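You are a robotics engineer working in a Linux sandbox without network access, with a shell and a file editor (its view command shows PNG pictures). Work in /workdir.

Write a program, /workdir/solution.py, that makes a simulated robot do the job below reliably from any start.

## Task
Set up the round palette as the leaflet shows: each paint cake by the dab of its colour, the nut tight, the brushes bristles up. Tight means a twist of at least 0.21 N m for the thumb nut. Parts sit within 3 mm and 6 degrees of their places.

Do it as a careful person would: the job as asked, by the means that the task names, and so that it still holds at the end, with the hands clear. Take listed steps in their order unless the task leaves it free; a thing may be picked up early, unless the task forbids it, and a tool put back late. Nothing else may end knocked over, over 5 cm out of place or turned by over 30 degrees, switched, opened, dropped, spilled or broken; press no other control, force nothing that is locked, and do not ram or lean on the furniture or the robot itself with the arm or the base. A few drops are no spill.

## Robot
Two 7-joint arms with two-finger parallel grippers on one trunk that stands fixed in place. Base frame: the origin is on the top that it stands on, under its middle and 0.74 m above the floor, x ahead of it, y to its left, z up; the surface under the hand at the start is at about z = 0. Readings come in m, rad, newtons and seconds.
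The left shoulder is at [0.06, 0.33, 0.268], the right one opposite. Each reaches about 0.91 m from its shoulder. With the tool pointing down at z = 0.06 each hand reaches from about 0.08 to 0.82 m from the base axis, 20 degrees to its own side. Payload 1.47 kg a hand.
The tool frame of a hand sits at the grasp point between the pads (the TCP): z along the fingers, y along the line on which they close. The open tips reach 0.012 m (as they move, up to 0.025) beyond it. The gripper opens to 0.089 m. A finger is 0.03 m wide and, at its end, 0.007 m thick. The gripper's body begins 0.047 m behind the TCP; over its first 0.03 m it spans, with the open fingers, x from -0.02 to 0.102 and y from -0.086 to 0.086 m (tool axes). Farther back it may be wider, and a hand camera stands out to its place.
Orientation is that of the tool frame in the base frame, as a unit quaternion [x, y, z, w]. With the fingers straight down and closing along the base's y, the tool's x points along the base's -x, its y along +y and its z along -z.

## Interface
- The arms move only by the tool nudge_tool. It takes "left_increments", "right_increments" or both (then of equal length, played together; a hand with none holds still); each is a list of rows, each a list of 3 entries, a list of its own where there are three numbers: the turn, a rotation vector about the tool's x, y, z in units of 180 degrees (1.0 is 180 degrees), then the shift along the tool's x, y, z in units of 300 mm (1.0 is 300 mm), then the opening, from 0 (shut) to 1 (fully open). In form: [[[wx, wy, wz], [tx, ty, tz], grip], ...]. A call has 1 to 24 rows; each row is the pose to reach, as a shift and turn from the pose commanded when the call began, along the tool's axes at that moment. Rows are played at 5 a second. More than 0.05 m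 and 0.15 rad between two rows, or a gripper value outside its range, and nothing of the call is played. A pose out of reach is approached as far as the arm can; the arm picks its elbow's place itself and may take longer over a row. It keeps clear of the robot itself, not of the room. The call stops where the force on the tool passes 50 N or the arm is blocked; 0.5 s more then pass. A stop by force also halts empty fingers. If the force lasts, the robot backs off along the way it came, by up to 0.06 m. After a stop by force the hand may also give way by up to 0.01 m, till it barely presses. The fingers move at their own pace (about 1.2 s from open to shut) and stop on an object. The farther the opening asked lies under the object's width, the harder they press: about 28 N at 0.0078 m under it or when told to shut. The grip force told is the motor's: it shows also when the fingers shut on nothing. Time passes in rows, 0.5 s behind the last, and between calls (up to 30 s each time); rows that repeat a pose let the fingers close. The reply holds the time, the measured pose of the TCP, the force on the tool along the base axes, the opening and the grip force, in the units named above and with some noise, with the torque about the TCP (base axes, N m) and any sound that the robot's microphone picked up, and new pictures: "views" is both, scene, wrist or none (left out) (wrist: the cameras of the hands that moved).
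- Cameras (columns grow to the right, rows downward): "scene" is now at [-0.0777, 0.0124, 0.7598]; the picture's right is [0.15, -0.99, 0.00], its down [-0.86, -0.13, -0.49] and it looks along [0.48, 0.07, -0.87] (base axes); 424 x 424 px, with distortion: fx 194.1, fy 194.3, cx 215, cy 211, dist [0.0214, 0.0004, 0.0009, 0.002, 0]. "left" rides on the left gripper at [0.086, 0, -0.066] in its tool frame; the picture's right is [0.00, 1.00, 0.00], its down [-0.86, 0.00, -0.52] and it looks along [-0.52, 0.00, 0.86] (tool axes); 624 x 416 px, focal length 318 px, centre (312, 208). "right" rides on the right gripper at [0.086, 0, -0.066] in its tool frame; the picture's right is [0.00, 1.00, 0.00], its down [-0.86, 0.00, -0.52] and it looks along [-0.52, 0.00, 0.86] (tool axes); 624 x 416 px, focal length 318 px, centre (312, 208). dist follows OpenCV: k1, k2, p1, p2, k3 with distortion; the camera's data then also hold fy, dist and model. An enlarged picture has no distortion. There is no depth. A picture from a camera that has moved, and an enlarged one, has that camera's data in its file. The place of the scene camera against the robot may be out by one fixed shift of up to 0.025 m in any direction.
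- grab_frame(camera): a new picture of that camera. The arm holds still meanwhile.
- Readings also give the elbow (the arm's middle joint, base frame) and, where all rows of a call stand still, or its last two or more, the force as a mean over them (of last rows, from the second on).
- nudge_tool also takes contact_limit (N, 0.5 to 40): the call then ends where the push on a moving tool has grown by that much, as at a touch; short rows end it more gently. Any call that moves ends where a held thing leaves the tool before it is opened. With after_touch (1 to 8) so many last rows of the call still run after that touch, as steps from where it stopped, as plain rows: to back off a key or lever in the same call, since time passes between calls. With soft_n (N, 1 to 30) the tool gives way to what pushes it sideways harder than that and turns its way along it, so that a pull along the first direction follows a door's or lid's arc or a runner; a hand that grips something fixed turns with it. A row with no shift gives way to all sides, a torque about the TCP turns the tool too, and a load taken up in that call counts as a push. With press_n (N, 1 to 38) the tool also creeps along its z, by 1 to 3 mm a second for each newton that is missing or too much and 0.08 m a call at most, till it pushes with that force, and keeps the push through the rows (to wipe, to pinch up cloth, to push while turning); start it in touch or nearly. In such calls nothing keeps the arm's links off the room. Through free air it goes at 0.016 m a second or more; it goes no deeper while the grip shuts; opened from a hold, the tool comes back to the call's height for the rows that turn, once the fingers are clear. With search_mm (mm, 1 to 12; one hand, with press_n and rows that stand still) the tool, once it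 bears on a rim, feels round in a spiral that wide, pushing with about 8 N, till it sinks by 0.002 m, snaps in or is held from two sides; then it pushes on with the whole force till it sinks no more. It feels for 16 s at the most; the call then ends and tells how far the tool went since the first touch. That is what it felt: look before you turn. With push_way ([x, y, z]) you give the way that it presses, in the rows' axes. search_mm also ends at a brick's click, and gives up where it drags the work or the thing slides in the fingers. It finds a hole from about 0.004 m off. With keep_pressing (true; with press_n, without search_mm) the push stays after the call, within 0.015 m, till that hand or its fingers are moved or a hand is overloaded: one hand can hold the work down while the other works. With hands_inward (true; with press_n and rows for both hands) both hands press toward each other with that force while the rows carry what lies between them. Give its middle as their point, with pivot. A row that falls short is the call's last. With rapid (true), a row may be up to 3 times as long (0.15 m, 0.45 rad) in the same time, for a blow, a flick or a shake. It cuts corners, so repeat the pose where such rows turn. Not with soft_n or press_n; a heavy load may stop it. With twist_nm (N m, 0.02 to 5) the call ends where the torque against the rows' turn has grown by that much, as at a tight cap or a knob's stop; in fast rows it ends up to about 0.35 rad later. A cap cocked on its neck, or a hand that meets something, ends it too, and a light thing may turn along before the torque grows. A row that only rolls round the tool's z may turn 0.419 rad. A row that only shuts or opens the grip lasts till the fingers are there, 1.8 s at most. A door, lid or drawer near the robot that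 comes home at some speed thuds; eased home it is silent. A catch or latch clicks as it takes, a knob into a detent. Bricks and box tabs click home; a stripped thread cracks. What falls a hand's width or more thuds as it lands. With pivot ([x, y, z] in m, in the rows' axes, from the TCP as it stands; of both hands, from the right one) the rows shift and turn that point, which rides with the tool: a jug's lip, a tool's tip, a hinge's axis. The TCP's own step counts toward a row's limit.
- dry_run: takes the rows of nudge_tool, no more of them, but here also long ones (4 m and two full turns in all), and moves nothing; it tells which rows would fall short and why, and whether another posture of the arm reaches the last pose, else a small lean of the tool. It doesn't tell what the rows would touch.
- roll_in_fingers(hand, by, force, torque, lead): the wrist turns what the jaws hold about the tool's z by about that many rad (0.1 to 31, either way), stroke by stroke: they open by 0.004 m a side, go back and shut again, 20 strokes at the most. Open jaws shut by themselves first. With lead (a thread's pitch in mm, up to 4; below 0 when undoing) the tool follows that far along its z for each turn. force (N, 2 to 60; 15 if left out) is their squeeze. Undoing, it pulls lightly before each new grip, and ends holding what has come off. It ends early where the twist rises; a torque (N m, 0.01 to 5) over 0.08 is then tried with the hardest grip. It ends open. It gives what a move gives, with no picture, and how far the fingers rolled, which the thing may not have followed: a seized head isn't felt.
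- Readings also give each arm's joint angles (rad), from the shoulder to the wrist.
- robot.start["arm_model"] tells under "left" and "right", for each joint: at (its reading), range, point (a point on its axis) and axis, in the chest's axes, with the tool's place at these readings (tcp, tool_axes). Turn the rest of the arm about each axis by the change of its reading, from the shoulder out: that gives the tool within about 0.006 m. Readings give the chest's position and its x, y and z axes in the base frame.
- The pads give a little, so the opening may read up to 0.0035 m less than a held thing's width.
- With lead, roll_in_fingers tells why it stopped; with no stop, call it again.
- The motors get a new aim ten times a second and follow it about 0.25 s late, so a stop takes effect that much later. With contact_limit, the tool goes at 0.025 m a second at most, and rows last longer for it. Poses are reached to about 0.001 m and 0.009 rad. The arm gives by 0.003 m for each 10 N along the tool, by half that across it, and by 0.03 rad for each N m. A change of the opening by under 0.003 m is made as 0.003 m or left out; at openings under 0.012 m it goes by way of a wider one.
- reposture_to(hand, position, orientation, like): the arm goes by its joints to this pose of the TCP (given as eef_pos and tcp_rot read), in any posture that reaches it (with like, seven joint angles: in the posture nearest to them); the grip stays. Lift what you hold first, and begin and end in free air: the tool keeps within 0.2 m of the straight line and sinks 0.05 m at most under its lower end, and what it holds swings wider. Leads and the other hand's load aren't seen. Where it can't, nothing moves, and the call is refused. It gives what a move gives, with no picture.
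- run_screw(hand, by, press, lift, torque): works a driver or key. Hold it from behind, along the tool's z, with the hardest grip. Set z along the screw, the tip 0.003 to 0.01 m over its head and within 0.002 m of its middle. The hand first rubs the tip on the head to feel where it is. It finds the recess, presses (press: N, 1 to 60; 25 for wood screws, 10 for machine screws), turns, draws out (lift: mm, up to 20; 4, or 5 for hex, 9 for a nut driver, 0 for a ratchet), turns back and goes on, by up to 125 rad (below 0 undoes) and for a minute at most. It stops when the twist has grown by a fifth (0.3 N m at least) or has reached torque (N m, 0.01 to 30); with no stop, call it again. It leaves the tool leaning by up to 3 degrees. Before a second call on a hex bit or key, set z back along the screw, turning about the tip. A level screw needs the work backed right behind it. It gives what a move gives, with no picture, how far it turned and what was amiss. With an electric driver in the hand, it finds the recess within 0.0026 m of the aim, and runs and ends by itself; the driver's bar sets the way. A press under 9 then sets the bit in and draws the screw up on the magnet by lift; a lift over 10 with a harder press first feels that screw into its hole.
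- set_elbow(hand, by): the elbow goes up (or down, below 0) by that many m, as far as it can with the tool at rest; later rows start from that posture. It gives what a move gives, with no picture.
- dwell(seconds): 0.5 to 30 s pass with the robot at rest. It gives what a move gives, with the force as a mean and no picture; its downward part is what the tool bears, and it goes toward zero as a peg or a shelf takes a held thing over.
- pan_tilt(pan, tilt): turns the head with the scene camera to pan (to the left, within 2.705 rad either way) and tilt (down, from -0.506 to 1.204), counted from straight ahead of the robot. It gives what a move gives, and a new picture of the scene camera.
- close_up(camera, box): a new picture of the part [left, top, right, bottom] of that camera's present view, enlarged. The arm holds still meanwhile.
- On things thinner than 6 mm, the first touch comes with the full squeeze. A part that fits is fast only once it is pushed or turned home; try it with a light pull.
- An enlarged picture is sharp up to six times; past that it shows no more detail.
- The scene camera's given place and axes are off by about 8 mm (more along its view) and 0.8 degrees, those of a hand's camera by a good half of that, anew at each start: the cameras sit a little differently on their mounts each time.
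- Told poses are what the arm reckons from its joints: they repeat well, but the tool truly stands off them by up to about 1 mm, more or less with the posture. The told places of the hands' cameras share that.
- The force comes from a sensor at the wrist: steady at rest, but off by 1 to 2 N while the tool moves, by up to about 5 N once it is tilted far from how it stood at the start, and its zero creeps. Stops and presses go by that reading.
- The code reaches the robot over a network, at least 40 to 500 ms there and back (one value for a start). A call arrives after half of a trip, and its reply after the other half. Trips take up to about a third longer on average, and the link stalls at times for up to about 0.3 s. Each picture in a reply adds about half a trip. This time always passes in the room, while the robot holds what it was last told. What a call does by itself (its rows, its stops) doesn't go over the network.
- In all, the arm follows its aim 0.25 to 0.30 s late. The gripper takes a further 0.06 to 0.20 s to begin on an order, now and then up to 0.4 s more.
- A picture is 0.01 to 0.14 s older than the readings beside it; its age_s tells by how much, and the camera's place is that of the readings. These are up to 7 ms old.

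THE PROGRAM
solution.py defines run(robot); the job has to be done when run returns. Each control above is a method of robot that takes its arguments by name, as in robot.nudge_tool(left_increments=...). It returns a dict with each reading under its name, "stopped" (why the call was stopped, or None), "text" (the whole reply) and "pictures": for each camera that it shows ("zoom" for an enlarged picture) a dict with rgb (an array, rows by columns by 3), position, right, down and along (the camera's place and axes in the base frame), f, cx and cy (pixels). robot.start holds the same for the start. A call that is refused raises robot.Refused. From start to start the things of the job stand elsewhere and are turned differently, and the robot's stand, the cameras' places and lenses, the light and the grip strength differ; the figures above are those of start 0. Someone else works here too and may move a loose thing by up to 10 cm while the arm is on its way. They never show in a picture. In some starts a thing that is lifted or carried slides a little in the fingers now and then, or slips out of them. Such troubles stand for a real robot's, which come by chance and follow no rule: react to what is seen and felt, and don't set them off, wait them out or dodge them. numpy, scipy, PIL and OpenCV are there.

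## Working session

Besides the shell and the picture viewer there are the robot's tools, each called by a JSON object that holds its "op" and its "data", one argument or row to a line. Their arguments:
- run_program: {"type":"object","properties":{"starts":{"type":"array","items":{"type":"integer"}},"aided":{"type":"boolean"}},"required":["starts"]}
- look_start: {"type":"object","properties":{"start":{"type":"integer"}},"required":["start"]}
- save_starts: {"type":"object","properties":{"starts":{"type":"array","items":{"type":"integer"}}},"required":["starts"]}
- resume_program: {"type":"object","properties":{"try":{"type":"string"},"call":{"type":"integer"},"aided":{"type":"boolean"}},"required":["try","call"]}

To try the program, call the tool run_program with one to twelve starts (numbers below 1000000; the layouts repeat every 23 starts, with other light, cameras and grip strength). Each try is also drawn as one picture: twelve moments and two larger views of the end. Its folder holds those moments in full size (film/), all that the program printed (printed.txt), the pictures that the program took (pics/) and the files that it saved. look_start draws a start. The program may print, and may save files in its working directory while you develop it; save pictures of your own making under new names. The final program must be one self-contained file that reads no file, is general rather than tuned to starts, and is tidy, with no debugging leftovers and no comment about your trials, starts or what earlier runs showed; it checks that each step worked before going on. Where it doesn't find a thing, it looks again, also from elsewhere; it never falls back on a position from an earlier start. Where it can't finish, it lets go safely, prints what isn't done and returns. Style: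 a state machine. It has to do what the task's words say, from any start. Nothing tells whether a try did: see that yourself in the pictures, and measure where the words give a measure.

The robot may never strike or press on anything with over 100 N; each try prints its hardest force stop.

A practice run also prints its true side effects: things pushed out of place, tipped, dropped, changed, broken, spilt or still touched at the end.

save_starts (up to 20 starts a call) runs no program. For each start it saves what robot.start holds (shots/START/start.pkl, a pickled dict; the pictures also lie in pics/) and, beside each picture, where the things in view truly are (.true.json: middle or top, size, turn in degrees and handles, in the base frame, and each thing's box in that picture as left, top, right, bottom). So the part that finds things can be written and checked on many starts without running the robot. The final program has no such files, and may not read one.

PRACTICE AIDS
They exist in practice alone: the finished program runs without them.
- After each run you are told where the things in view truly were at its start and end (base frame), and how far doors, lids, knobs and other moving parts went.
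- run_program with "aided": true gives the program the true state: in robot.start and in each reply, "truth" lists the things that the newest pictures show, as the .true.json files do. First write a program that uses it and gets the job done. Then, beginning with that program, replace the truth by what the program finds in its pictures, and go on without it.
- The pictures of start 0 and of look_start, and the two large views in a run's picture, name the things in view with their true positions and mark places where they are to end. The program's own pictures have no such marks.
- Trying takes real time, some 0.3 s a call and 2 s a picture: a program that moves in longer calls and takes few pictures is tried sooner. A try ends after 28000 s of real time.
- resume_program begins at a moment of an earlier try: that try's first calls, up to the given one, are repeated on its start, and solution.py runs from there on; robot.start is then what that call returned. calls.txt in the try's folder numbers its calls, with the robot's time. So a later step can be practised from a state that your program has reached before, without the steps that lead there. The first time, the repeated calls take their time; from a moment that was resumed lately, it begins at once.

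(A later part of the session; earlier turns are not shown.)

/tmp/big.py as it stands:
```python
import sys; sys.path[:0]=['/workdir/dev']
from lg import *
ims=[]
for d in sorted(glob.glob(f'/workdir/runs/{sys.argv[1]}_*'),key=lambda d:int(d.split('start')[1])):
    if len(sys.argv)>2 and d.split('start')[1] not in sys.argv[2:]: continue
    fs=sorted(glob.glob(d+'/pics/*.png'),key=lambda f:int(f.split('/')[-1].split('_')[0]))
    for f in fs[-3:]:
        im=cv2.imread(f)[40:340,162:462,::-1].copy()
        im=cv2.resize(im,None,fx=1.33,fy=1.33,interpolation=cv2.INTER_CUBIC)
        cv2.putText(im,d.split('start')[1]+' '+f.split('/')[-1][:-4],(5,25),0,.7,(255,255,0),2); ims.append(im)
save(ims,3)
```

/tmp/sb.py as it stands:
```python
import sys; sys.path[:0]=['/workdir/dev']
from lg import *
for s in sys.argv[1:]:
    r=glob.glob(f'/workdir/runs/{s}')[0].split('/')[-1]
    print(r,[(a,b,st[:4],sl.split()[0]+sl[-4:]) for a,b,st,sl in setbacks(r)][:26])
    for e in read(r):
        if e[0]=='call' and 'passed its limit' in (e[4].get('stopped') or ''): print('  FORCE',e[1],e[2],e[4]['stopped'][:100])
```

{"op": "run_program", "data": {
  "starts": [3001,3007,3009,3011,3012,3013,3014,3015,3016,3017,3018,3019]
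}}

```text
start 3001: the program ran to its end; ended at 1534 s after 705 calls; force stops 0; side effects: none; picture: runs/040_start3001/film.png
truly, at the start (base frame, m): palette dish middle [0.35, -0.22, 0.05], turned -90.0 degrees; yellow paint cake middle [0.37, -0.024, 0.01], turned -95.0 degrees; orange paint cake middle [0.19, -0.046, 0.01], turned -104.0 degrees; purple paint cake middle [0.496, -0.413, 0.01], turned -98.0 degrees; blue paint cake middle [0.316, -0.393, 0.01], turned 178.0 degrees; teal paint cake middle [0.394, 0.091, 0.01], turned 75.0 degrees; green paint cake middle [0.168, -0.327, 0.01], turned 5.0 degrees; beige paint cake middle [0.089, -0.082, 0.01], turned -63.0 degrees; brown paint cake middle [0.193, 0.034, 0.01], turned -93.0 degrees; grey paint cake middle [0.419, -0.437, 0.01], turned -79.0 degrees; black paint cake middle [0.297, -0.015, 0.01], turned -70.0 degrees; brush plate middle [0.458, -0.023, 0.007], turned -104.0 degrees; brush plate middle [0.522, 0.078, 0.007], turned 178.0 degrees; spacer sleeve middle [0.522, -0.575, 0.025], turned 92.0 degrees; class brush middle [0.325, 0.204, 0.018], turned -99.0 degrees; class brush middle [0.318, 0.16, 0.018], turned -99.0 degrees
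truly, at the end (base frame, m): palette dish middle [0.35, -0.22, 0.05], turned -90.0 degrees; yellow paint cake middle [0.445, -0.22, 0.022], turned 69.0 degrees; orange paint cake middle [0.433, -0.268, 0.022], turned 119.0 degrees; red paint cake middle [0.397, -0.302, 0.022], turned -51.0 degrees; pink paint cake middle [0.35, -0.316, 0.022], turned -171.0 degrees; purple paint cake middle [0.303, -0.303, 0.022], turned -85.0 degrees; blue paint cake middle [0.268, -0.268, 0.022], turned 180.0 degrees; teal paint cake middle [0.255, -0.22, 0.022], turned 53.0 degrees; green paint cake middle [0.268, -0.172, 0.022], turned -97.0 degrees; beige paint cake middle [0.302, -0.138, 0.022], turned -35.0 degrees; brown paint cake middle [0.35, -0.125, 0.022], turned -96.0 degrees; grey paint cake middle [0.398, -0.138, 0.022], turned -86.0 degrees; black paint cake middle [0.433, -0.173, 0.022], turned -154.0 degrees; brush plate middle [0.35, -0.22, 0.019], turned -90.0 degrees; brush plate middle [0.35, -0.22, 0.083], turned 180.0 degrees; spacer sleeve middle [0.35, -0.22, 0.051], turned 37.0 degrees
grasp: the orange paint cake is not where it was
FLING yellow paint cake
carry: the yellow paint cake has left the fingers
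FLING green paint cake
carry: the green paint cake has left the fingers
grasp: the right hand was stopped: stopped in row 6 (right hand): the held thing left the tool; the commanded pose is now the measured one
FLING brush plate
carry: the brush plate has left the fingers
verify: the brush plate does not sit in its place
FLING thumb nut
carry: the thumb nut has left the fingers
FLING brush
carry: the brush has left the fingers
the palette is set up
calls 705 sim 1534 real 2099 cpu 177

start 3007: the program ran to its end; ended at 1334 s after 644 calls; force stops 0; side effects: none; picture: runs/040_start3007/film.png
truly, at the start (base frame, m): palette dish middle [0.35, 0.13, 0.05], turned -90.0 degrees; yellow paint cake middle [0.46, 0.339, 0.01], turned -79.0 degrees; orange paint cake middle [0.133, 0.234, 0.01], turned 29.0 degrees; red paint cake middle [0.162, -0.124, 0.01], turned -40.0 degrees; pink paint cake middle [0.263, -0.152, 0.01], turned -79.0 degrees; purple paint cake middle [0.449, -0.13, 0.01], turned -126.0 degrees; blue paint cake middle [0.319, -0.081, 0.01], turned -64.0 degrees; teal paint cake middle [0.411, 0.42, 0.01], turned -83.0 degrees; green paint cake middle [0.241, -0.079, 0.01], turned -177.0 degrees; brown paint cake middle [0.201, 0.337, 0.01], turned 153.0 degrees; grey paint cake middle [0.413, -0.06, 0.01], turned -63.0 degrees; black paint cake middle [0.335, 0.345, 0.01], turned -74.0 degrees; brush plate middle [0.527, 0.11, 0.007], turned -1.0 degrees; brush plate middle [0.49, 0.539, 0.007], turned -91.0 degrees; spacer sleeve middle [0.183, 0.048, 0.025], turned 37.0 degrees; class brush middle [0.262, 0.536, 0.018], turned -106.0 degrees
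truly, at the end (base frame, m): palette dish middle [0.35, 0.13, 0.05], turned -90.0 degrees; yellow paint cake middle [0.445, 0.13, 0.022], turned 98.0 degrees; orange paint cake middle [0.433, 0.082, 0.022], turned 116.0 degrees; red paint cake middle [0.397, 0.047, 0.022], turned 7.0 degrees; pink paint cake middle [0.35, 0.035, 0.022], turned 167.0 degrees; purple paint cake middle [0.302, 0.048, 0.022], turned -17.0 degrees; blue paint cake middle [0.267, 0.082, 0.022], turned -116.0 degrees; teal paint cake middle [0.254, 0.129, 0.022], turned 34.0 degrees; green paint cake middle [0.267, 0.178, 0.022], turned 142.0 degrees; beige paint cake middle [0.302, 0.212, 0.022], turned -116.0 degrees; brown paint cake middle [0.349, 0.225, 0.022], turned 147.0 degrees; grey paint cake middle [0.397, 0.213, 0.022], turned -151.0 degrees; black paint cake middle [0.432, 0.177, 0.022], turned -48.0 degrees; brush plate middle [0.349, 0.13, 0.019], turned 90.0 degrees; brush plate middle [0.349, 0.13, 0.083], turned 90.0 degrees; spacer sleeve middle [0.349, 0.13, 0.051], turned -171.0 degrees
FLING teal paint cake
carry: the teal paint cake has left the fingers
grasp: the fingers have not got the teal paint cake
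FLING blue paint cake
carry: the blue paint cake has left the fingers
FLING thumb nut
carry: the thumb nut has left the fingers
drag: the thumb nut is hemmed in
the palette is set up
calls 644 sim 1334 real 2012 cpu 144

start 3009: the program ran to its end; ended at 1325 s after 625 calls; force stops 0; side effects: none; picture: runs/040_start3009/film.png
truly, at the start (base frame, m): palette dish middle [0.338, 0.069, 0.05], turned -90.0 degrees; yellow paint cake middle [0.375, 0.271, 0.01], turned -93.0 degrees; orange paint cake middle [0.26, 0.289, 0.01], turned -91.0 degrees; red paint cake middle [0.231, -0.2, 0.01], turned -2.0 degrees; pink paint cake middle [0.32, -0.191, 0.01], turned -86.0 degrees; purple paint cake middle [0.378, -0.193, 0.01], turned -91.0 degrees; blue paint cake middle [0.291, -0.11, 0.01], turned -109.0 degrees; teal paint cake middle [0.385, 0.33, 0.01], turned -96.0 degrees; green paint cake middle [0.164, -0.128, 0.01], turned -178.0 degrees; beige paint cake middle [0.04, 0.207, 0.01], turned -120.0 degrees; brown paint cake middle [0.184, 0.282, 0.01], turned -62.0 degrees; grey paint cake middle [0.402, -0.135, 0.01], turned -81.0 degrees; black paint cake middle [0.314, 0.306, 0.01], turned -88.0 degrees; brush plate middle [0.462, 0.288, 0.007], turned -157.0 degrees; brush plate middle [0.405, 0.429, 0.007], turned -38.0 degrees; spacer sleeve middle [0.348, -0.354, 0.025], turned -117.0 degrees
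truly, at the end (base frame, m): palette dish middle [0.338, 0.07, 0.05], turned -90.0 degrees; yellow paint cake middle [0.433, 0.07, 0.022], turned 4.0 degrees; orange paint cake middle [0.42, 0.022, 0.022], turned 140.0 degrees; red paint cake middle [0.386, -0.012, 0.022], turned 10.0 degrees; pink paint cake middle [0.339, -0.025, 0.022], turned 49.0 degrees; purple paint cake middle [0.291, -0.012, 0.022], turned -30.0 degrees; blue paint cake middle [0.256, 0.022, 0.022], turned 75.0 degrees; teal paint cake middle [0.243, 0.069, 0.022], turned -176.0 degrees; green paint cake middle [0.255, 0.117, 0.022], turned -6.0 degrees; beige paint cake middle [0.29, 0.151, 0.022], turned -35.0 degrees; brown paint cake middle [0.338, 0.165, 0.022], turned -48.0 degrees; grey paint cake middle [0.386, 0.152, 0.022], turned 114.0 degrees; black paint cake middle [0.42, 0.118, 0.022], turned 36.0 degrees; brush plate middle [0.338, 0.069, 0.083], turned -180.0 degrees; brush plate middle [0.338, 0.069, 0.019], turned -90.0 degrees; spacer sleeve middle [0.339, 0.07, 0.051], turned 2.0 degrees
FLING yellow paint cake
carry: the yellow paint cake has left the fingers
FLING grey paint cake
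carry: the grey paint cake has left the fingers
FLING thumb nut
carry: the thumb nut has left the fingers
align: the dish is not where it was
the palette is set up
calls 625 sim 1325 real 1900 cpu 171

start 3011: the program ran to its end; ended at 1403 s after 688 calls; force stops 0; side effects: none; picture: runs/040_start3011/film.png
truly, at the start (base frame, m): palette dish middle [0.3, -0.17, 0.05], turned -90.0 degrees; yellow paint cake middle [0.344, 0.022, 0.01], turned -92.0 degrees; orange paint cake middle [0.079, -0.062, 0.01], turned 115.0 degrees; red paint cake middle [0.075, -0.472, 0.01], turned 19.0 degrees; pink paint cake middle [0.203, -0.439, 0.01], turned 158.0 degrees; purple paint cake middle [0.283, -0.449, 0.01], turned -74.0 degrees; blue paint cake middle [0.24, -0.355, 0.01], turned -98.0 degrees; teal paint cake middle [0.34, 0.079, 0.01], turned -83.0 degrees; green paint cake middle [0.092, -0.228, 0.01], turned 180.0 degrees; beige paint cake middle [0.103, 0.106, 0.01], turned 116.0 degrees; brown paint cake middle [0.2, 0.111, 0.01], turned 95.0 degrees; grey paint cake middle [0.377, -0.361, 0.01], turned 71.0 degrees; black paint cake middle [0.273, 0.045, 0.01], turned -169.0 degrees; brush plate middle [0.41, 0.014, 0.007], turned -91.0 degrees; brush plate middle [0.124, 0.212, 0.007], turned -131.0 degrees; spacer sleeve middle [0.458, -0.472, 0.025], turned -42.0 degrees
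truly, at the end (base frame, m): palette dish middle [0.3, -0.17, 0.05], turned -90.0 degrees; yellow paint cake middle [0.396, -0.17, 0.022], turned -9.0 degrees; orange paint cake middle [0.383, -0.217, 0.022], turned 176.0 degrees; red paint cake middle [0.348, -0.252, 0.022], turned 141.0 degrees; pink paint cake middle [0.3, -0.265, 0.022], turned -72.0 degrees; purple paint cake middle [0.253, -0.252, 0.022], turned -19.0 degrees; blue paint cake middle [0.218, -0.218, 0.022], turned 32.0 degrees; teal paint cake middle [0.205, -0.17, 0.022], turned -93.0 degrees; green paint cake middle [0.218, -0.122, 0.022], turned 164.0 degrees; beige paint cake middle [0.253, -0.088, 0.022], turned -50.0 degrees; brown paint cake middle [0.3, -0.075, 0.022], turned -53.0 degrees; grey paint cake middle [0.348, -0.088, 0.022], turned 95.0 degrees; black paint cake middle [0.383, -0.122, 0.022], turned -46.0 degrees; brush plate middle [0.3, -0.17, 0.083], turned -91.0 degrees; brush plate middle [0.3, -0.17, 0.019], turned -90.0 degrees; spacer sleeve middle [0.3, -0.17, 0.051], turned 27.0 degrees
FLING teal paint cake
carry: the teal paint cake has left the fingers
FLING purple paint cake
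carry: the purple paint cake has left the fingers
FLING brush plate
carry: the brush plate has left the fingers
FLING thumb nut
carry: the thumb nut has left the fingers
insert: the thumb nut stopped -2.0 mm over its seat
align: the thumb nut is not to be made out in the fingers
FLING brush
carry: the brush has left the fingers
the palette is set up
calls 688 sim 1403 real 2110 cpu 139

start 3012: the program ran to its end; ended at 1514 s after 659 calls; force stops 0; side effects: none; picture: runs/040_start3012/film.png
truly, at the start (base frame, m): palette dish middle [0.381, -0.211, 0.05], turned -88.0 degrees; yellow paint cake middle [0.424, -0.017, 0.01], turned -79.0 degrees; orange paint cake middle [0.136, -0.103, 0.01], turned -114.0 degrees; red paint cake middle [0.138, -0.414, 0.01], turned 101.0 degrees; pink paint cake middle [0.322, -0.519, 0.01], turned -103.0 degrees; purple paint cake middle [0.403, -0.495, 0.01], turned -15.0 degrees; blue paint cake middle [0.343, -0.42, 0.01], turned -176.0 degrees; teal paint cake middle [0.38, 0.067, 0.01], turned -83.0 degrees; green paint cake middle [0.266, -0.455, 0.01], turned -169.0 degrees; beige paint cake middle [0.206, 0.056, 0.01], turned -146.0 degrees; brown paint cake middle [0.283, 0.052, 0.01], turned -93.0 degrees; grey paint cake middle [0.479, -0.414, 0.01], turned -107.0 degrees; black paint cake middle [0.21, -0.021, 0.01], turned -102.0 degrees; brush plate middle [0.504, -0.012, 0.007], turned 170.0 degrees; brush plate middle [0.469, 0.134, 0.007], turned 18.0 degrees; spacer sleeve middle [0.189, -0.481, 0.025], turned -170.0 degrees
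truly, at the end (base frame, m): palette dish middle [0.38, -0.211, 0.05], turned -88.0 degrees; yellow paint cake middle [0.475, -0.208, 0.022], turned -35.0 degrees; orange paint cake middle [0.463, -0.256, 0.022], turned 174.0 degrees; red paint cake middle [0.43, -0.292, 0.022], turned 162.0 degrees; pink paint cake middle [0.382, -0.307, 0.022], turned -67.0 degrees; purple paint cake middle [0.335, -0.295, 0.022], turned 134.0 degrees; blue paint cake middle [0.299, -0.261, 0.022], turned -175.0 degrees; teal paint cake middle [0.285, -0.214, 0.022], turned -171.0 degrees; green paint cake middle [0.296, -0.166, 0.022], turned -14.0 degrees; beige paint cake middle [0.33, -0.13, 0.022], turned -148.0 degrees; brown paint cake middle [0.377, -0.116, 0.022], turned -27.0 degrees; grey paint cake middle [0.425, -0.127, 0.022], turned -81.0 degrees; black paint cake middle [0.461, -0.162, 0.022], turned -102.0 degrees; brush plate middle [0.38, -0.211, 0.019], turned 177.0 degrees; brush plate middle [0.38, -0.211, 0.083], turned 6.0 degrees; spacer sleeve middle [0.38, -0.211, 0.051], turned -100.0 degrees
FLING yellow paint cake
carry: the yellow paint cake has left the fingers
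FLING black paint cake
carry: the black paint cake has left the fingers
FLING thumb nut
carry: the thumb nut has left the fingers
drag: the thumb nut is hemmed in
insert: the brush stopped 12.7 mm over its seat
FLING brush
carry: the brush has left the fingers
the palette is set up
calls 659 sim 1514 real 2161 cpu 162

start 3013: the program ran to its end; ended at 1511 s after 674 calls; force stops 0; side effects: none; picture: runs/040_start3013/film.png
truly, at the start (base frame, m): palette dish middle [0.388, 0.033, 0.05], turned -98.0 degrees; yellow paint cake middle [0.39, 0.241, 0.01], turned 20.0 degrees; orange paint cake middle [0.125, 0.108, 0.01], turned -143.0 degrees; red paint cake middle [0.234, -0.248, 0.01], turned 59.0 degrees; pink paint cake middle [0.324, -0.257, 0.01], turned -90.0 degrees; purple paint cake middle [0.489, -0.209, 0.01], turned -101.0 degrees; blue paint cake middle [0.288, -0.182, 0.01], turned -101.0 degrees; teal paint cake middle [0.375, 0.304, 0.01], turned 174.0 degrees; green paint cake middle [0.189, -0.081, 0.01], turned -164.0 degrees; beige paint cake middle [0.201, 0.273, 0.01], turned -155.0 degrees; brown paint cake middle [0.283, 0.315, 0.01], turned -99.0 degrees; grey paint cake middle [0.36, -0.165, 0.01], turned -113.0 degrees; black paint cake middle [0.196, 0.174, 0.01], turned -94.0 degrees; brush plate middle [0.571, 0.357, 0.007], turned -165.0 degrees; brush plate middle [0.489, 0.334, 0.007], turned -82.0 degrees; spacer sleeve middle [0.418, -0.185, 0.025], turned 86.0 degrees
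truly, at the end (base frame, m): palette dish middle [0.388, 0.033, 0.05], turned -98.0 degrees; yellow paint cake middle [0.481, 0.02, 0.022], turned 62.0 degrees; orange paint cake middle [0.462, -0.026, 0.022], turned 85.0 degrees; red paint cake middle [0.423, -0.055, 0.022], turned -11.0 degrees; pink paint cake middle [0.375, -0.062, 0.022], turned 4.0 degrees; purple paint cake middle [0.329, -0.042, 0.022], turned -32.0 degrees; blue paint cake middle [0.299, -0.003, 0.022], turned 86.0 degrees; teal paint cake middle [0.293, 0.046, 0.022], turned -87.0 degrees; green paint cake middle [0.312, 0.091, 0.022], turned -142.0 degrees; beige paint cake middle [0.351, 0.121, 0.022], turned -70.0 degrees; brown paint cake middle [0.401, 0.127, 0.022], turned -37.0 degrees; grey paint cake middle [0.446, 0.108, 0.022], turned 48.0 degrees; black paint cake middle [0.476, 0.069, 0.022], turned 174.0 degrees; brush plate middle [0.387, 0.033, 0.083], turned -8.0 degrees; brush plate middle [0.387, 0.033, 0.019], turned -97.0 degrees; spacer sleeve middle [0.388, 0.034, 0.051], turned 60.0 degrees
FLING purple paint cake
carry: the purple paint cake has left the fingers
verify: the purple paint cake does not sit in its place
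FLING grey paint cake
carry: the grey paint cake has left the fingers
FLING thumb nut
carry: the thumb nut has left the fingers
grasp: the right hand was stopped: stopped in row 5 (right hand): the held thing left the tool; the commanded pose is now the measured one
grasp: the left hand was stopped: stopped in row 5 (left hand): the held thing left the tool; the commanded pose is now the measured one
the palette is set up
calls 674 sim 1511 real 2143 cpu 203

start 3014: the program ran to its end; ended at 1505 s after 697 calls; force stops 0; side effects: none; picture: runs/040_start3014/film.png
truly, at the start (base frame, m): palette dish middle [0.32, 0.084, 0.05], turned -82.0 degrees; yellow paint cake middle [0.396, 0.284, 0.01], turned -80.0 degrees; orange paint cake middle [0.11, 0.161, 0.01], turned -78.0 degrees; red paint cake middle [0.227, -0.205, 0.01], turned -59.0 degrees; pink paint cake middle [0.296, -0.209, 0.01], turned -108.0 degrees; purple paint cake middle [0.362, -0.218, 0.01], turned -45.0 degrees; blue paint cake middle [0.317, -0.139, 0.01], turned -65.0 degrees; teal paint cake middle [0.363, 0.363, 0.01], turned -104.0 degrees; green paint cake middle [0.083, -0.154, 0.01], turned 169.0 degrees; beige paint cake middle [0.164, 0.362, 0.01], turned 57.0 degrees; brown paint cake middle [0.177, 0.288, 0.01], turned 70.0 degrees; grey paint cake middle [0.395, -0.133, 0.01], turned -57.0 degrees; black paint cake middle [0.307, 0.299, 0.01], turned -94.0 degrees; brush plate middle [0.519, 0.087, 0.007], turned 91.0 degrees; brush plate middle [0.485, 0.336, 0.007], turned -22.0 degrees; spacer sleeve middle [0.233, -0.144, 0.025], turned 143.0 degrees
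truly, at the end (base frame, m): palette dish middle [0.32, 0.084, 0.05], turned -82.0 degrees; yellow paint cake middle [0.415, 0.098, 0.022], turned 45.0 degrees; orange paint cake middle [0.409, 0.05, 0.022], turned -90.0 degrees; red paint cake middle [0.38, 0.01, 0.022], turned -122.0 degrees; pink paint cake middle [0.335, -0.009, 0.022], turned 89.0 degrees; purple paint cake middle [0.286, -0.004, 0.022], turned -155.0 degrees; blue paint cake middle [0.245, 0.025, 0.022], turned 79.0 degrees; teal paint cake middle [0.226, 0.071, 0.022], turned 44.0 degrees; green paint cake middle [0.232, 0.119, 0.022], turned 173.0 degrees; beige paint cake middle [0.261, 0.159, 0.022], turned 73.0 degrees; brown paint cake middle [0.306, 0.178, 0.022], turned 30.0 degrees; grey paint cake middle [0.355, 0.172, 0.022], turned 174.0 degrees; black paint cake middle [0.395, 0.144, 0.022], turned -19.0 degrees; brush plate middle [0.32, 0.085, 0.019], turned -171.0 degrees; brush plate middle [0.32, 0.084, 0.083], turned -82.0 degrees; spacer sleeve middle [0.32, 0.084, 0.051], turned -37.0 degrees
FLING yellow paint cake
carry: the yellow paint cake has left the fingers
align: the right hand was stopped: stopped in row 4 (right hand): the held thing left the tool; the commanded pose is now the measured one
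grasp: the fingers have not got the grey paint cake
FLING brown paint cake
carry: the brown paint cake has left the fingers
FLING brush plate
carry: the brush plate has left the fingers
FLING thumb nut
carry: the thumb nut has left the fingers
FLING brush
carry: the brush has left the fingers
the palette is set up
calls 697 sim 1505 real 2133 cpu 193

start 3015: the program ran to its end; ended at 1262 s after 647 calls; force stops 0; side effects: none; picture: runs/040_start3015/film.png
truly, at the start (base frame, m): palette dish middle [0.35, 0.08, 0.05], turned -90.0 degrees; yellow paint cake middle [0.379, 0.273, 0.01], turned -160.0 degrees; orange paint cake middle [0.138, 0.101, 0.01], turned 179.0 degrees; red paint cake middle [0.083, -0.14, 0.01], turned -20.0 degrees; pink paint cake middle [0.32, -0.206, 0.01], turned 149.0 degrees; purple paint cake middle [0.468, -0.115, 0.01], turned 98.0 degrees; blue paint cake middle [0.252, -0.108, 0.01], turned 164.0 degrees; teal paint cake middle [0.459, 0.357, 0.01], turned -109.0 degrees; green paint cake middle [0.171, -0.124, 0.01], turned 85.0 degrees; beige paint cake middle [0.198, 0.259, 0.01], turned -154.0 degrees; brown paint cake middle [0.35, 0.36, 0.01], turned -142.0 degrees; grey paint cake middle [0.317, -0.132, 0.01], turned -64.0 degrees; black paint cake middle [0.278, 0.285, 0.01], turned 167.0 degrees; brush plate middle [0.453, 0.273, 0.007], turned 16.0 degrees; brush plate middle [0.611, 0.432, 0.007], turned 152.0 degrees; spacer sleeve middle [0.097, 0.013, 0.025], turned -177.0 degrees
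truly, at the end (base frame, m): palette dish middle [0.35, 0.08, 0.05], turned -90.0 degrees; yellow paint cake middle [0.444, 0.08, 0.022], turned 126.0 degrees; orange paint cake middle [0.432, 0.032, 0.022], turned -176.0 degrees; red paint cake middle [0.397, -0.003, 0.022], turned -81.0 degrees; pink paint cake middle [0.35, -0.016, 0.022], turned 165.0 degrees; purple paint cake middle [0.302, -0.003, 0.022], turned 77.0 degrees; blue paint cake middle [0.268, 0.032, 0.022], turned 61.0 degrees; teal paint cake middle [0.255, 0.079, 0.022], turned 23.0 degrees; green paint cake middle [0.267, 0.127, 0.022], turned -80.0 degrees; beige paint cake middle [0.302, 0.162, 0.022], turned -44.0 degrees; brown paint cake middle [0.35, 0.175, 0.022], turned 12.0 degrees; grey paint cake middle [0.397, 0.162, 0.022], turned -85.0 degrees; black paint cake middle [0.432, 0.127, 0.022], turned 38.0 degrees; brush plate middle [0.35, 0.079, 0.019], turned 0.0 degrees; brush plate middle [0.35, 0.079, 0.083], turned 180.0 degrees; spacer sleeve middle [0.35, 0.079, 0.051], turned 149.0 degrees
grasp: the left hand was stopped: stopped in row 5 (left hand): the held thing left the tool; the commanded pose is now the measured one
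FLING yellow paint cake
carry: the yellow paint cake has left the fingers
FLING brown paint cake
carry: the brown paint cake has left the fingers
FLING thumb nut
carry: the thumb nut has left the fingers
FLING brush
carry: the brush has left the fingers
the palette is set up
calls 647 sim 1262 real 1757 cpu 121

start 3016: the program ran to its end; ended at 1328 s after 624 calls; force stops 0; side effects: none; picture: runs/040_start3016/film.png
truly, at the start (base frame, m): palette dish middle [0.344, 0.176, 0.05], turned -89.0 degrees; yellow paint cake middle [0.453, 0.354, 0.01], turned -73.0 degrees; red paint cake middle [0.135, -0.155, 0.01], turned 81.0 degrees; pink paint cake middle [0.145, 0.024, 0.01], turned -45.0 degrees; purple paint cake middle [0.375, -0.087, 0.01], turned -107.0 degrees; blue paint cake middle [0.309, -0.006, 0.01], turned -78.0 degrees; teal paint cake middle [0.382, 0.353, 0.01], turned 180.0 degrees; green paint cake middle [0.191, -0.068, 0.01], turned 19.0 degrees; brown paint cake middle [0.268, 0.434, 0.01], turned -86.0 degrees; grey paint cake middle [0.369, -0.001, 0.01], turned -101.0 degrees; black paint cake middle [0.262, 0.372, 0.01], turned -116.0 degrees; brush plate middle [0.358, 0.428, 0.007], turned -135.0 degrees; brush plate middle [0.496, 0.506, 0.007], turned 139.0 degrees; spacer sleeve middle [0.457, -0.076, 0.025], turned -62.0 degrees; class brush middle [0.237, 0.565, 0.018], turned -83.0 degrees; class brush middle [0.243, 0.52, 0.018], turned -83.0 degrees
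truly, at the end (base frame, m): palette dish middle [0.344, 0.176, 0.05], turned -89.0 degrees; yellow paint cake middle [0.44, 0.178, 0.022], turned 89.0 degrees; orange paint cake middle [0.428, 0.13, 0.022], turned -108.0 degrees; red paint cake middle [0.394, 0.094, 0.022], turned 44.0 degrees; pink paint cake middle [0.346, 0.08, 0.022], turned 39.0 degrees; purple paint cake middle [0.298, 0.092, 0.022], turned -84.0 degrees; blue paint cake middle [0.263, 0.126, 0.022], turned -14.0 degrees; teal paint cake middle [0.249, 0.173, 0.022], turned 143.0 degrees; green paint cake middle [0.261, 0.221, 0.022], turned 62.0 degrees; beige paint cake middle [0.295, 0.257, 0.022], turned 169.0 degrees; brown paint cake middle [0.342, 0.271, 0.022], turned 149.0 degrees; grey paint cake middle [0.39, 0.259, 0.022], turned 162.0 degrees; black paint cake middle [0.426, 0.225, 0.022], turned 89.0 degrees; brush plate middle [0.345, 0.176, 0.083], turned -179.0 degrees; brush plate middle [0.345, 0.175, 0.019], turned 91.0 degrees; spacer sleeve middle [0.344, 0.175, 0.051], turned -151.0 degrees
FLING blue paint cake
carry: the blue paint cake has left the fingers
FLING black paint cake
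carry: the black paint cake has left the fingers
FLING thumb nut
carry: the thumb nut has left the fingers
align: the dish is not where it was
the palette is set up
calls 624 sim 1328 real 1868 cpu 137

start 3017: the program ran to its end; ended at 2165 s after 918 calls; force stops 0; side effects: pa brush2 is still touched; picture: runs/040_start3017/film.png
truly, at the start (base frame, m): palette dish middle [0.3, -0.27, 0.05], turned -90.0 degrees; yellow paint cake middle [0.321, -0.075, 0.01], turned -81.0 degrees; orange paint cake middle [0.166, -0.09, 0.01], turned 108.0 degrees; red paint cake middle [0.113, -0.455, 0.01], turned 145.0 degrees; pink paint cake middle [0.327, -0.472, 0.01], turned -95.0 degrees; purple paint cake middle [0.258, -0.525, 0.01], turned 180.0 degrees; blue paint cake middle [0.262, -0.459, 0.01], turned -93.0 degrees; teal paint cake middle [0.341, 0.008, 0.01], turned -117.0 degrees; green paint cake middle [0.18, -0.475, 0.01], turned -95.0 degrees; beige paint cake middle [0.025, -0.092, 0.01], turned -18.0 degrees; brown paint cake middle [0.183, -0.011, 0.01], turned -118.0 degrees; black paint cake middle [0.251, -0.07, 0.01], turned -98.0 degrees; brush plate middle [0.419, -0.08, 0.007], turned -165.0 degrees; brush plate middle [0.561, 0.071, 0.007], turned 16.0 degrees; spacer sleeve middle [0.469, -0.151, 0.025], turned 160.0 degrees; class brush middle [0.299, 0.138, 0.018], turned -83.0 degrees
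truly, at the end (base frame, m): palette dish middle [0.3, -0.27, 0.05], turned -90.0 degrees; yellow paint cake middle [0.395, -0.271, 0.022], turned -22.0 degrees; orange paint cake middle [0.382, -0.318, 0.022], turned -19.0 degrees; red paint cake middle [0.347, -0.352, 0.022], turned -152.0 degrees; pink paint cake middle [0.3, -0.365, 0.022], turned -33.0 degrees; purple paint cake middle [0.253, -0.353, 0.022], turned 139.0 degrees; blue paint cake middle [0.217, -0.318, 0.022], turned 169.0 degrees; teal paint cake middle [0.205, -0.271, 0.022], turned 90.0 degrees; green paint cake middle [0.217, -0.222, 0.022], turned -14.0 degrees; beige paint cake middle [0.253, -0.188, 0.022], turned 75.0 degrees; brown paint cake middle [0.3, -0.175, 0.022], turned -52.0 degrees; grey paint cake middle [0.348, -0.188, 0.022], turned 174.0 degrees; black paint cake middle [0.382, -0.222, 0.022], turned -161.0 degrees; brush plate middle [0.3, -0.27, 0.019], turned -180.0 degrees; brush plate middle [0.3, -0.27, 0.083], turned 180.0 degrees; spacer sleeve middle [0.3, -0.27, 0.051], turned 82.0 degrees
grasp: the red paint cake is not where it was
FLING yellow paint cake
carry: the yellow paint cake has left the fingers
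FLING teal paint cake
carry: the teal paint cake has left the fingers
FLING brush plate
carry: the brush plate has left the fingers
FLING thumb nut
carry: the thumb nut has left the fingers
FLING brush
carry: the brush has left the fingers
verify: the brush does not sit in its place
drag: the brush is hemmed in
drag: the left arm cannot get to where it is wanted
drag: the brush is hemmed in
drag: the left arm cannot get to where it is wanted
drag: the brush is hemmed in
drag: the left arm cannot get to where it is wanted
drag: the brush is hemmed in
drag: the left arm cannot get to where it is wanted
insert: the brush stopped 25.1 mm over its seat
insert: the brush stopped 25.7 mm over its seat
insert: the brush stopped 25.6 mm over its seat
insert: the brush stopped 25.8 mm over its seat
insert: the brush stopped 24.4 mm over its seat
insert: the brush stopped 24.3 mm over its seat
insert: the brush stopped 24.3 mm over its seat
insert: the brush stopped 24.3 mm over its seat
insert: the brush stopped 25.5 mm over its seat
insert: the brush stopped 25.4 mm over its seat
DEV STOP
calls 918 sim 2164 real 2869 cpu 218

start 3018: the program ran to its end; ended at 1438 s after 646 calls; force stops 0; side effects: none; picture: runs/040_start3018/film.png
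truly, at the start (base frame, m): palette dish middle [0.389, 0.166, 0.05], turned -88.0 degrees; yellow paint cake middle [0.391, 0.364, 0.01], turned -79.0 degrees; orange paint cake middle [0.199, 0.357, 0.01], turned 165.0 degrees; red paint cake middle [0.257, -0.029, 0.01], turned -76.0 degrees; pink paint cake middle [0.289, -0.128, 0.01], turned -128.0 degrees; purple paint cake middle [0.382, -0.069, 0.01], turned -105.0 degrees; blue paint cake middle [0.314, -0.012, 0.01], turned -90.0 degrees; teal paint cake middle [0.379, 0.427, 0.01], turned -98.0 degrees; green paint cake middle [0.119, 0.024, 0.01], turned -82.0 degrees; brown paint cake middle [0.31, 0.433, 0.01], turned -98.0 degrees; grey paint cake middle [0.403, -0.01, 0.01], turned -89.0 degrees; black paint cake middle [0.329, 0.353, 0.01], turned -95.0 degrees; brush plate middle [0.49, 0.356, 0.007], turned 96.0 degrees; brush plate middle [0.487, 0.457, 0.007], turned -59.0 degrees; spacer sleeve middle [0.164, -0.05, 0.025], turned 146.0 degrees; class brush middle [0.345, 0.585, 0.018], turned -84.0 degrees
truly, at the end (base frame, m): palette dish middle [0.388, 0.166, 0.05], turned -88.0 degrees; yellow paint cake middle [0.484, 0.169, 0.022], turned 173.0 degrees; orange paint cake middle [0.471, 0.121, 0.022], turned -145.0 degrees; red paint cake middle [0.438, 0.085, 0.022], turned 150.0 degrees; pink paint cake middle [0.391, 0.071, 0.022], turned -18.0 degrees; purple paint cake middle [0.343, 0.083, 0.022], turned -93.0 degrees; blue paint cake middle [0.308, 0.116, 0.022], turned 144.0 degrees; teal paint cake middle [0.294, 0.163, 0.022], turned 15.0 degrees; green paint cake middle [0.304, 0.211, 0.022], turned 153.0 degrees; beige paint cake middle [0.339, 0.247, 0.022],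 turned -163.0 degrees; brown paint cake middle [0.386, 0.262, 0.022], turned -22.0 degrees; grey paint cake middle [0.433, 0.251, 0.022], turned -63.0 degrees; black paint cake middle [0.469, 0.217, 0.022], turned -80.0 degrees; brush plate middle [0.388, 0.166, 0.019], turned 92.0 degrees; brush plate middle [0.388, 0.166, 0.083], turned -88.0 degrees; spacer sleeve middle [0.389, 0.166, 0.051], turned -4.0 degrees
FLING yellow paint cake
carry: the yellow paint cake has left the fingers
grasp: the teal paint cake is not where it was
FLING beige paint cake
carry: the beige paint cake has left the fingers
FLING brush plate
carry: the brush plate has left the fingers
FLING thumb nut
carry: the thumb nut has left the fingers
the palette is set up
calls 646 sim 1438 real 2046 cpu 146

start 3019: the program ran to its end; ended at 1779 s after 801 calls; force stops 0; side effects: none; picture: runs/040_start3019/film.png
truly, at the start (base frame, m): palette dish middle [0.35, 0.08, 0.05], turned -90.0 degrees; yellow paint cake middle [0.404, 0.286, 0.01], turned -92.0 degrees; orange paint cake middle [0.251, 0.261, 0.01], turned -132.0 degrees; red paint cake middle [0.149, -0.167, 0.01], turned 20.0 degrees; pink paint cake middle [0.231, -0.209, 0.01], turned -77.0 degrees; purple paint cake middle [0.358, -0.187, 0.01], turned -97.0 degrees; blue paint cake middle [0.363, -0.094, 0.01], turned -90.0 degrees; teal paint cake middle [0.396, 0.352, 0.01], turned -28.0 degrees; green paint cake middle [0.194, -0.101, 0.01], turned 170.0 degrees; beige paint cake middle [0.082, 0.216, 0.01], turned -106.0 degrees; brown paint cake middle [0.311, 0.376, 0.01], turned 46.0 degrees; grey paint cake middle [0.455, -0.121, 0.01], turned 84.0 degrees; black paint cake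 middle [0.316, 0.281, 0.01], turned -87.0 degrees; brush plate middle [0.496, 0.295, 0.007], turned 33.0 degrees; brush plate middle [0.562, 0.395, 0.007], turned 30.0 degrees; spacer sleeve middle [0.517, -0.119, 0.025], turned 96.0 degrees
truly, at the end (base frame, m): palette dish middle [0.35, 0.08, 0.05], turned -90.0 degrees; yellow paint cake middle [0.446, 0.08, 0.022], turned -160.0 degrees; orange paint cake middle [0.433, 0.032, 0.022], turned -131.0 degrees; red paint cake middle [0.397, -0.003, 0.022], turned -11.0 degrees; pink paint cake middle [0.351, -0.015, 0.022], turned -164.0 degrees; purple paint cake middle [0.303, -0.002, 0.022], turned 10.0 degrees; blue paint cake middle [0.268, 0.032, 0.022], turned -45.0 degrees; teal paint cake middle [0.255, 0.081, 0.022], turned -128.0 degrees; green paint cake middle [0.268, 0.128, 0.022], turned -100.0 degrees; beige paint cake middle [0.303, 0.162, 0.022], turned -174.0 degrees; brown paint cake middle [0.35, 0.175, 0.022], turned -32.0 degrees; grey paint cake middle [0.398, 0.162, 0.022], turned -14.0 degrees; black paint cake middle [0.433, 0.128, 0.022], turned -66.0 degrees; brush plate middle [0.35, 0.08, 0.083], turned -177.0 degrees; brush plate middle [0.35, 0.08, 0.019], turned 179.0 degrees; spacer sleeve middle [0.35, 0.08, 0.051], turned 172.0 degrees
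FLING yellow paint cake
carry: the yellow paint cake has left the fingers
FLING beige paint cake
carry: the beige paint cake has left the fingers
FLING brush plate
carry: the brush plate has left the fingers
search: the brush plate is not to be found
FLING thumb nut
carry: the thumb nut has left the fingers
verify: the thumb nut does not sit in its place
insert: the brush stopped 9.1 mm over its seat
insert: the brush stopped 10.7 mm over its seat
insert: the brush stopped 10.0 mm over its seat
insert: the brush stopped 10.2 mm over its seat
the palette is set up
calls 801 sim 1778 real 2496 cpu 192
```

```bash
cd /workdir && python3 /tmp/big.py 040 3012 3017 3019 && python3 /tmp/sb.py 040_start3012 040_start3019 040_start3011 040_start3009 040_start3016
```

```text
040_start3012 [(122, 125, 'CARR', 'yellowcake'), (242, 245, 'CARR', 'blackcake'), (391, 397, 'CARR', 'thumb nut'), (411, 416, 'DRAG', 'thumb nut'), (484, 489, 'INSE', 'brushrush'), (518, 525, 'CARR', 'brushrush'), (551, 554, 'SET_', 'brushrush')]
040_start3019 [(123, 127, 'CARR', 'yellowcake'), (300, 303, 'CARR', 'beigecake'), (387, 391, 'CARR', 'brushlate'), (394, 470, 'SEAR', 'brushlate'), (515, 519, 'CARR', 'thumb nut'), (522, 526, 'VERI', 'thumb nut'), (653, 658, 'INSE', 'brushrush'), (671, 676, 'INSE', 'brushrush'), (691, 696, 'INSE', 'brushrush'), (711, 716, 'INSE', 'brushrush'), (719, 723, 'SET_', 'brushrush')]
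040_start3011 [(166, 172, 'CARR', 'tealcake'), (237, 240, 'CARR', 'purplecake'), (365, 369, 'CARR', 'brushlate'), (458, 462, 'CARR', 'thumb nut'), (491, 496, 'INSE', 'thumb nut'), (502, 504, 'ALIG', 'thumb nut'), (580, 587, 'CARR', 'brushrush')]
040_start3009 [(123, 126, 'CARR', 'yellowcake'), (266, 269, 'CARR', 'greycake'), (409, 413, 'CARR', 'thumb nut'), (434, 437, 'SET_', 'thumb nut'), (462, 462, 'ALIG', 'thumb nut')]
040_start3016 [(176, 180, 'CARR', 'bluecake'), (242, 245, 'CARR', 'blackcake'), (410, 413, 'CARR', 'thumb nut'), (435, 442, 'SET_', 'thumb nut'), (463, 463, 'ALIG', 'thumb nut')]
```

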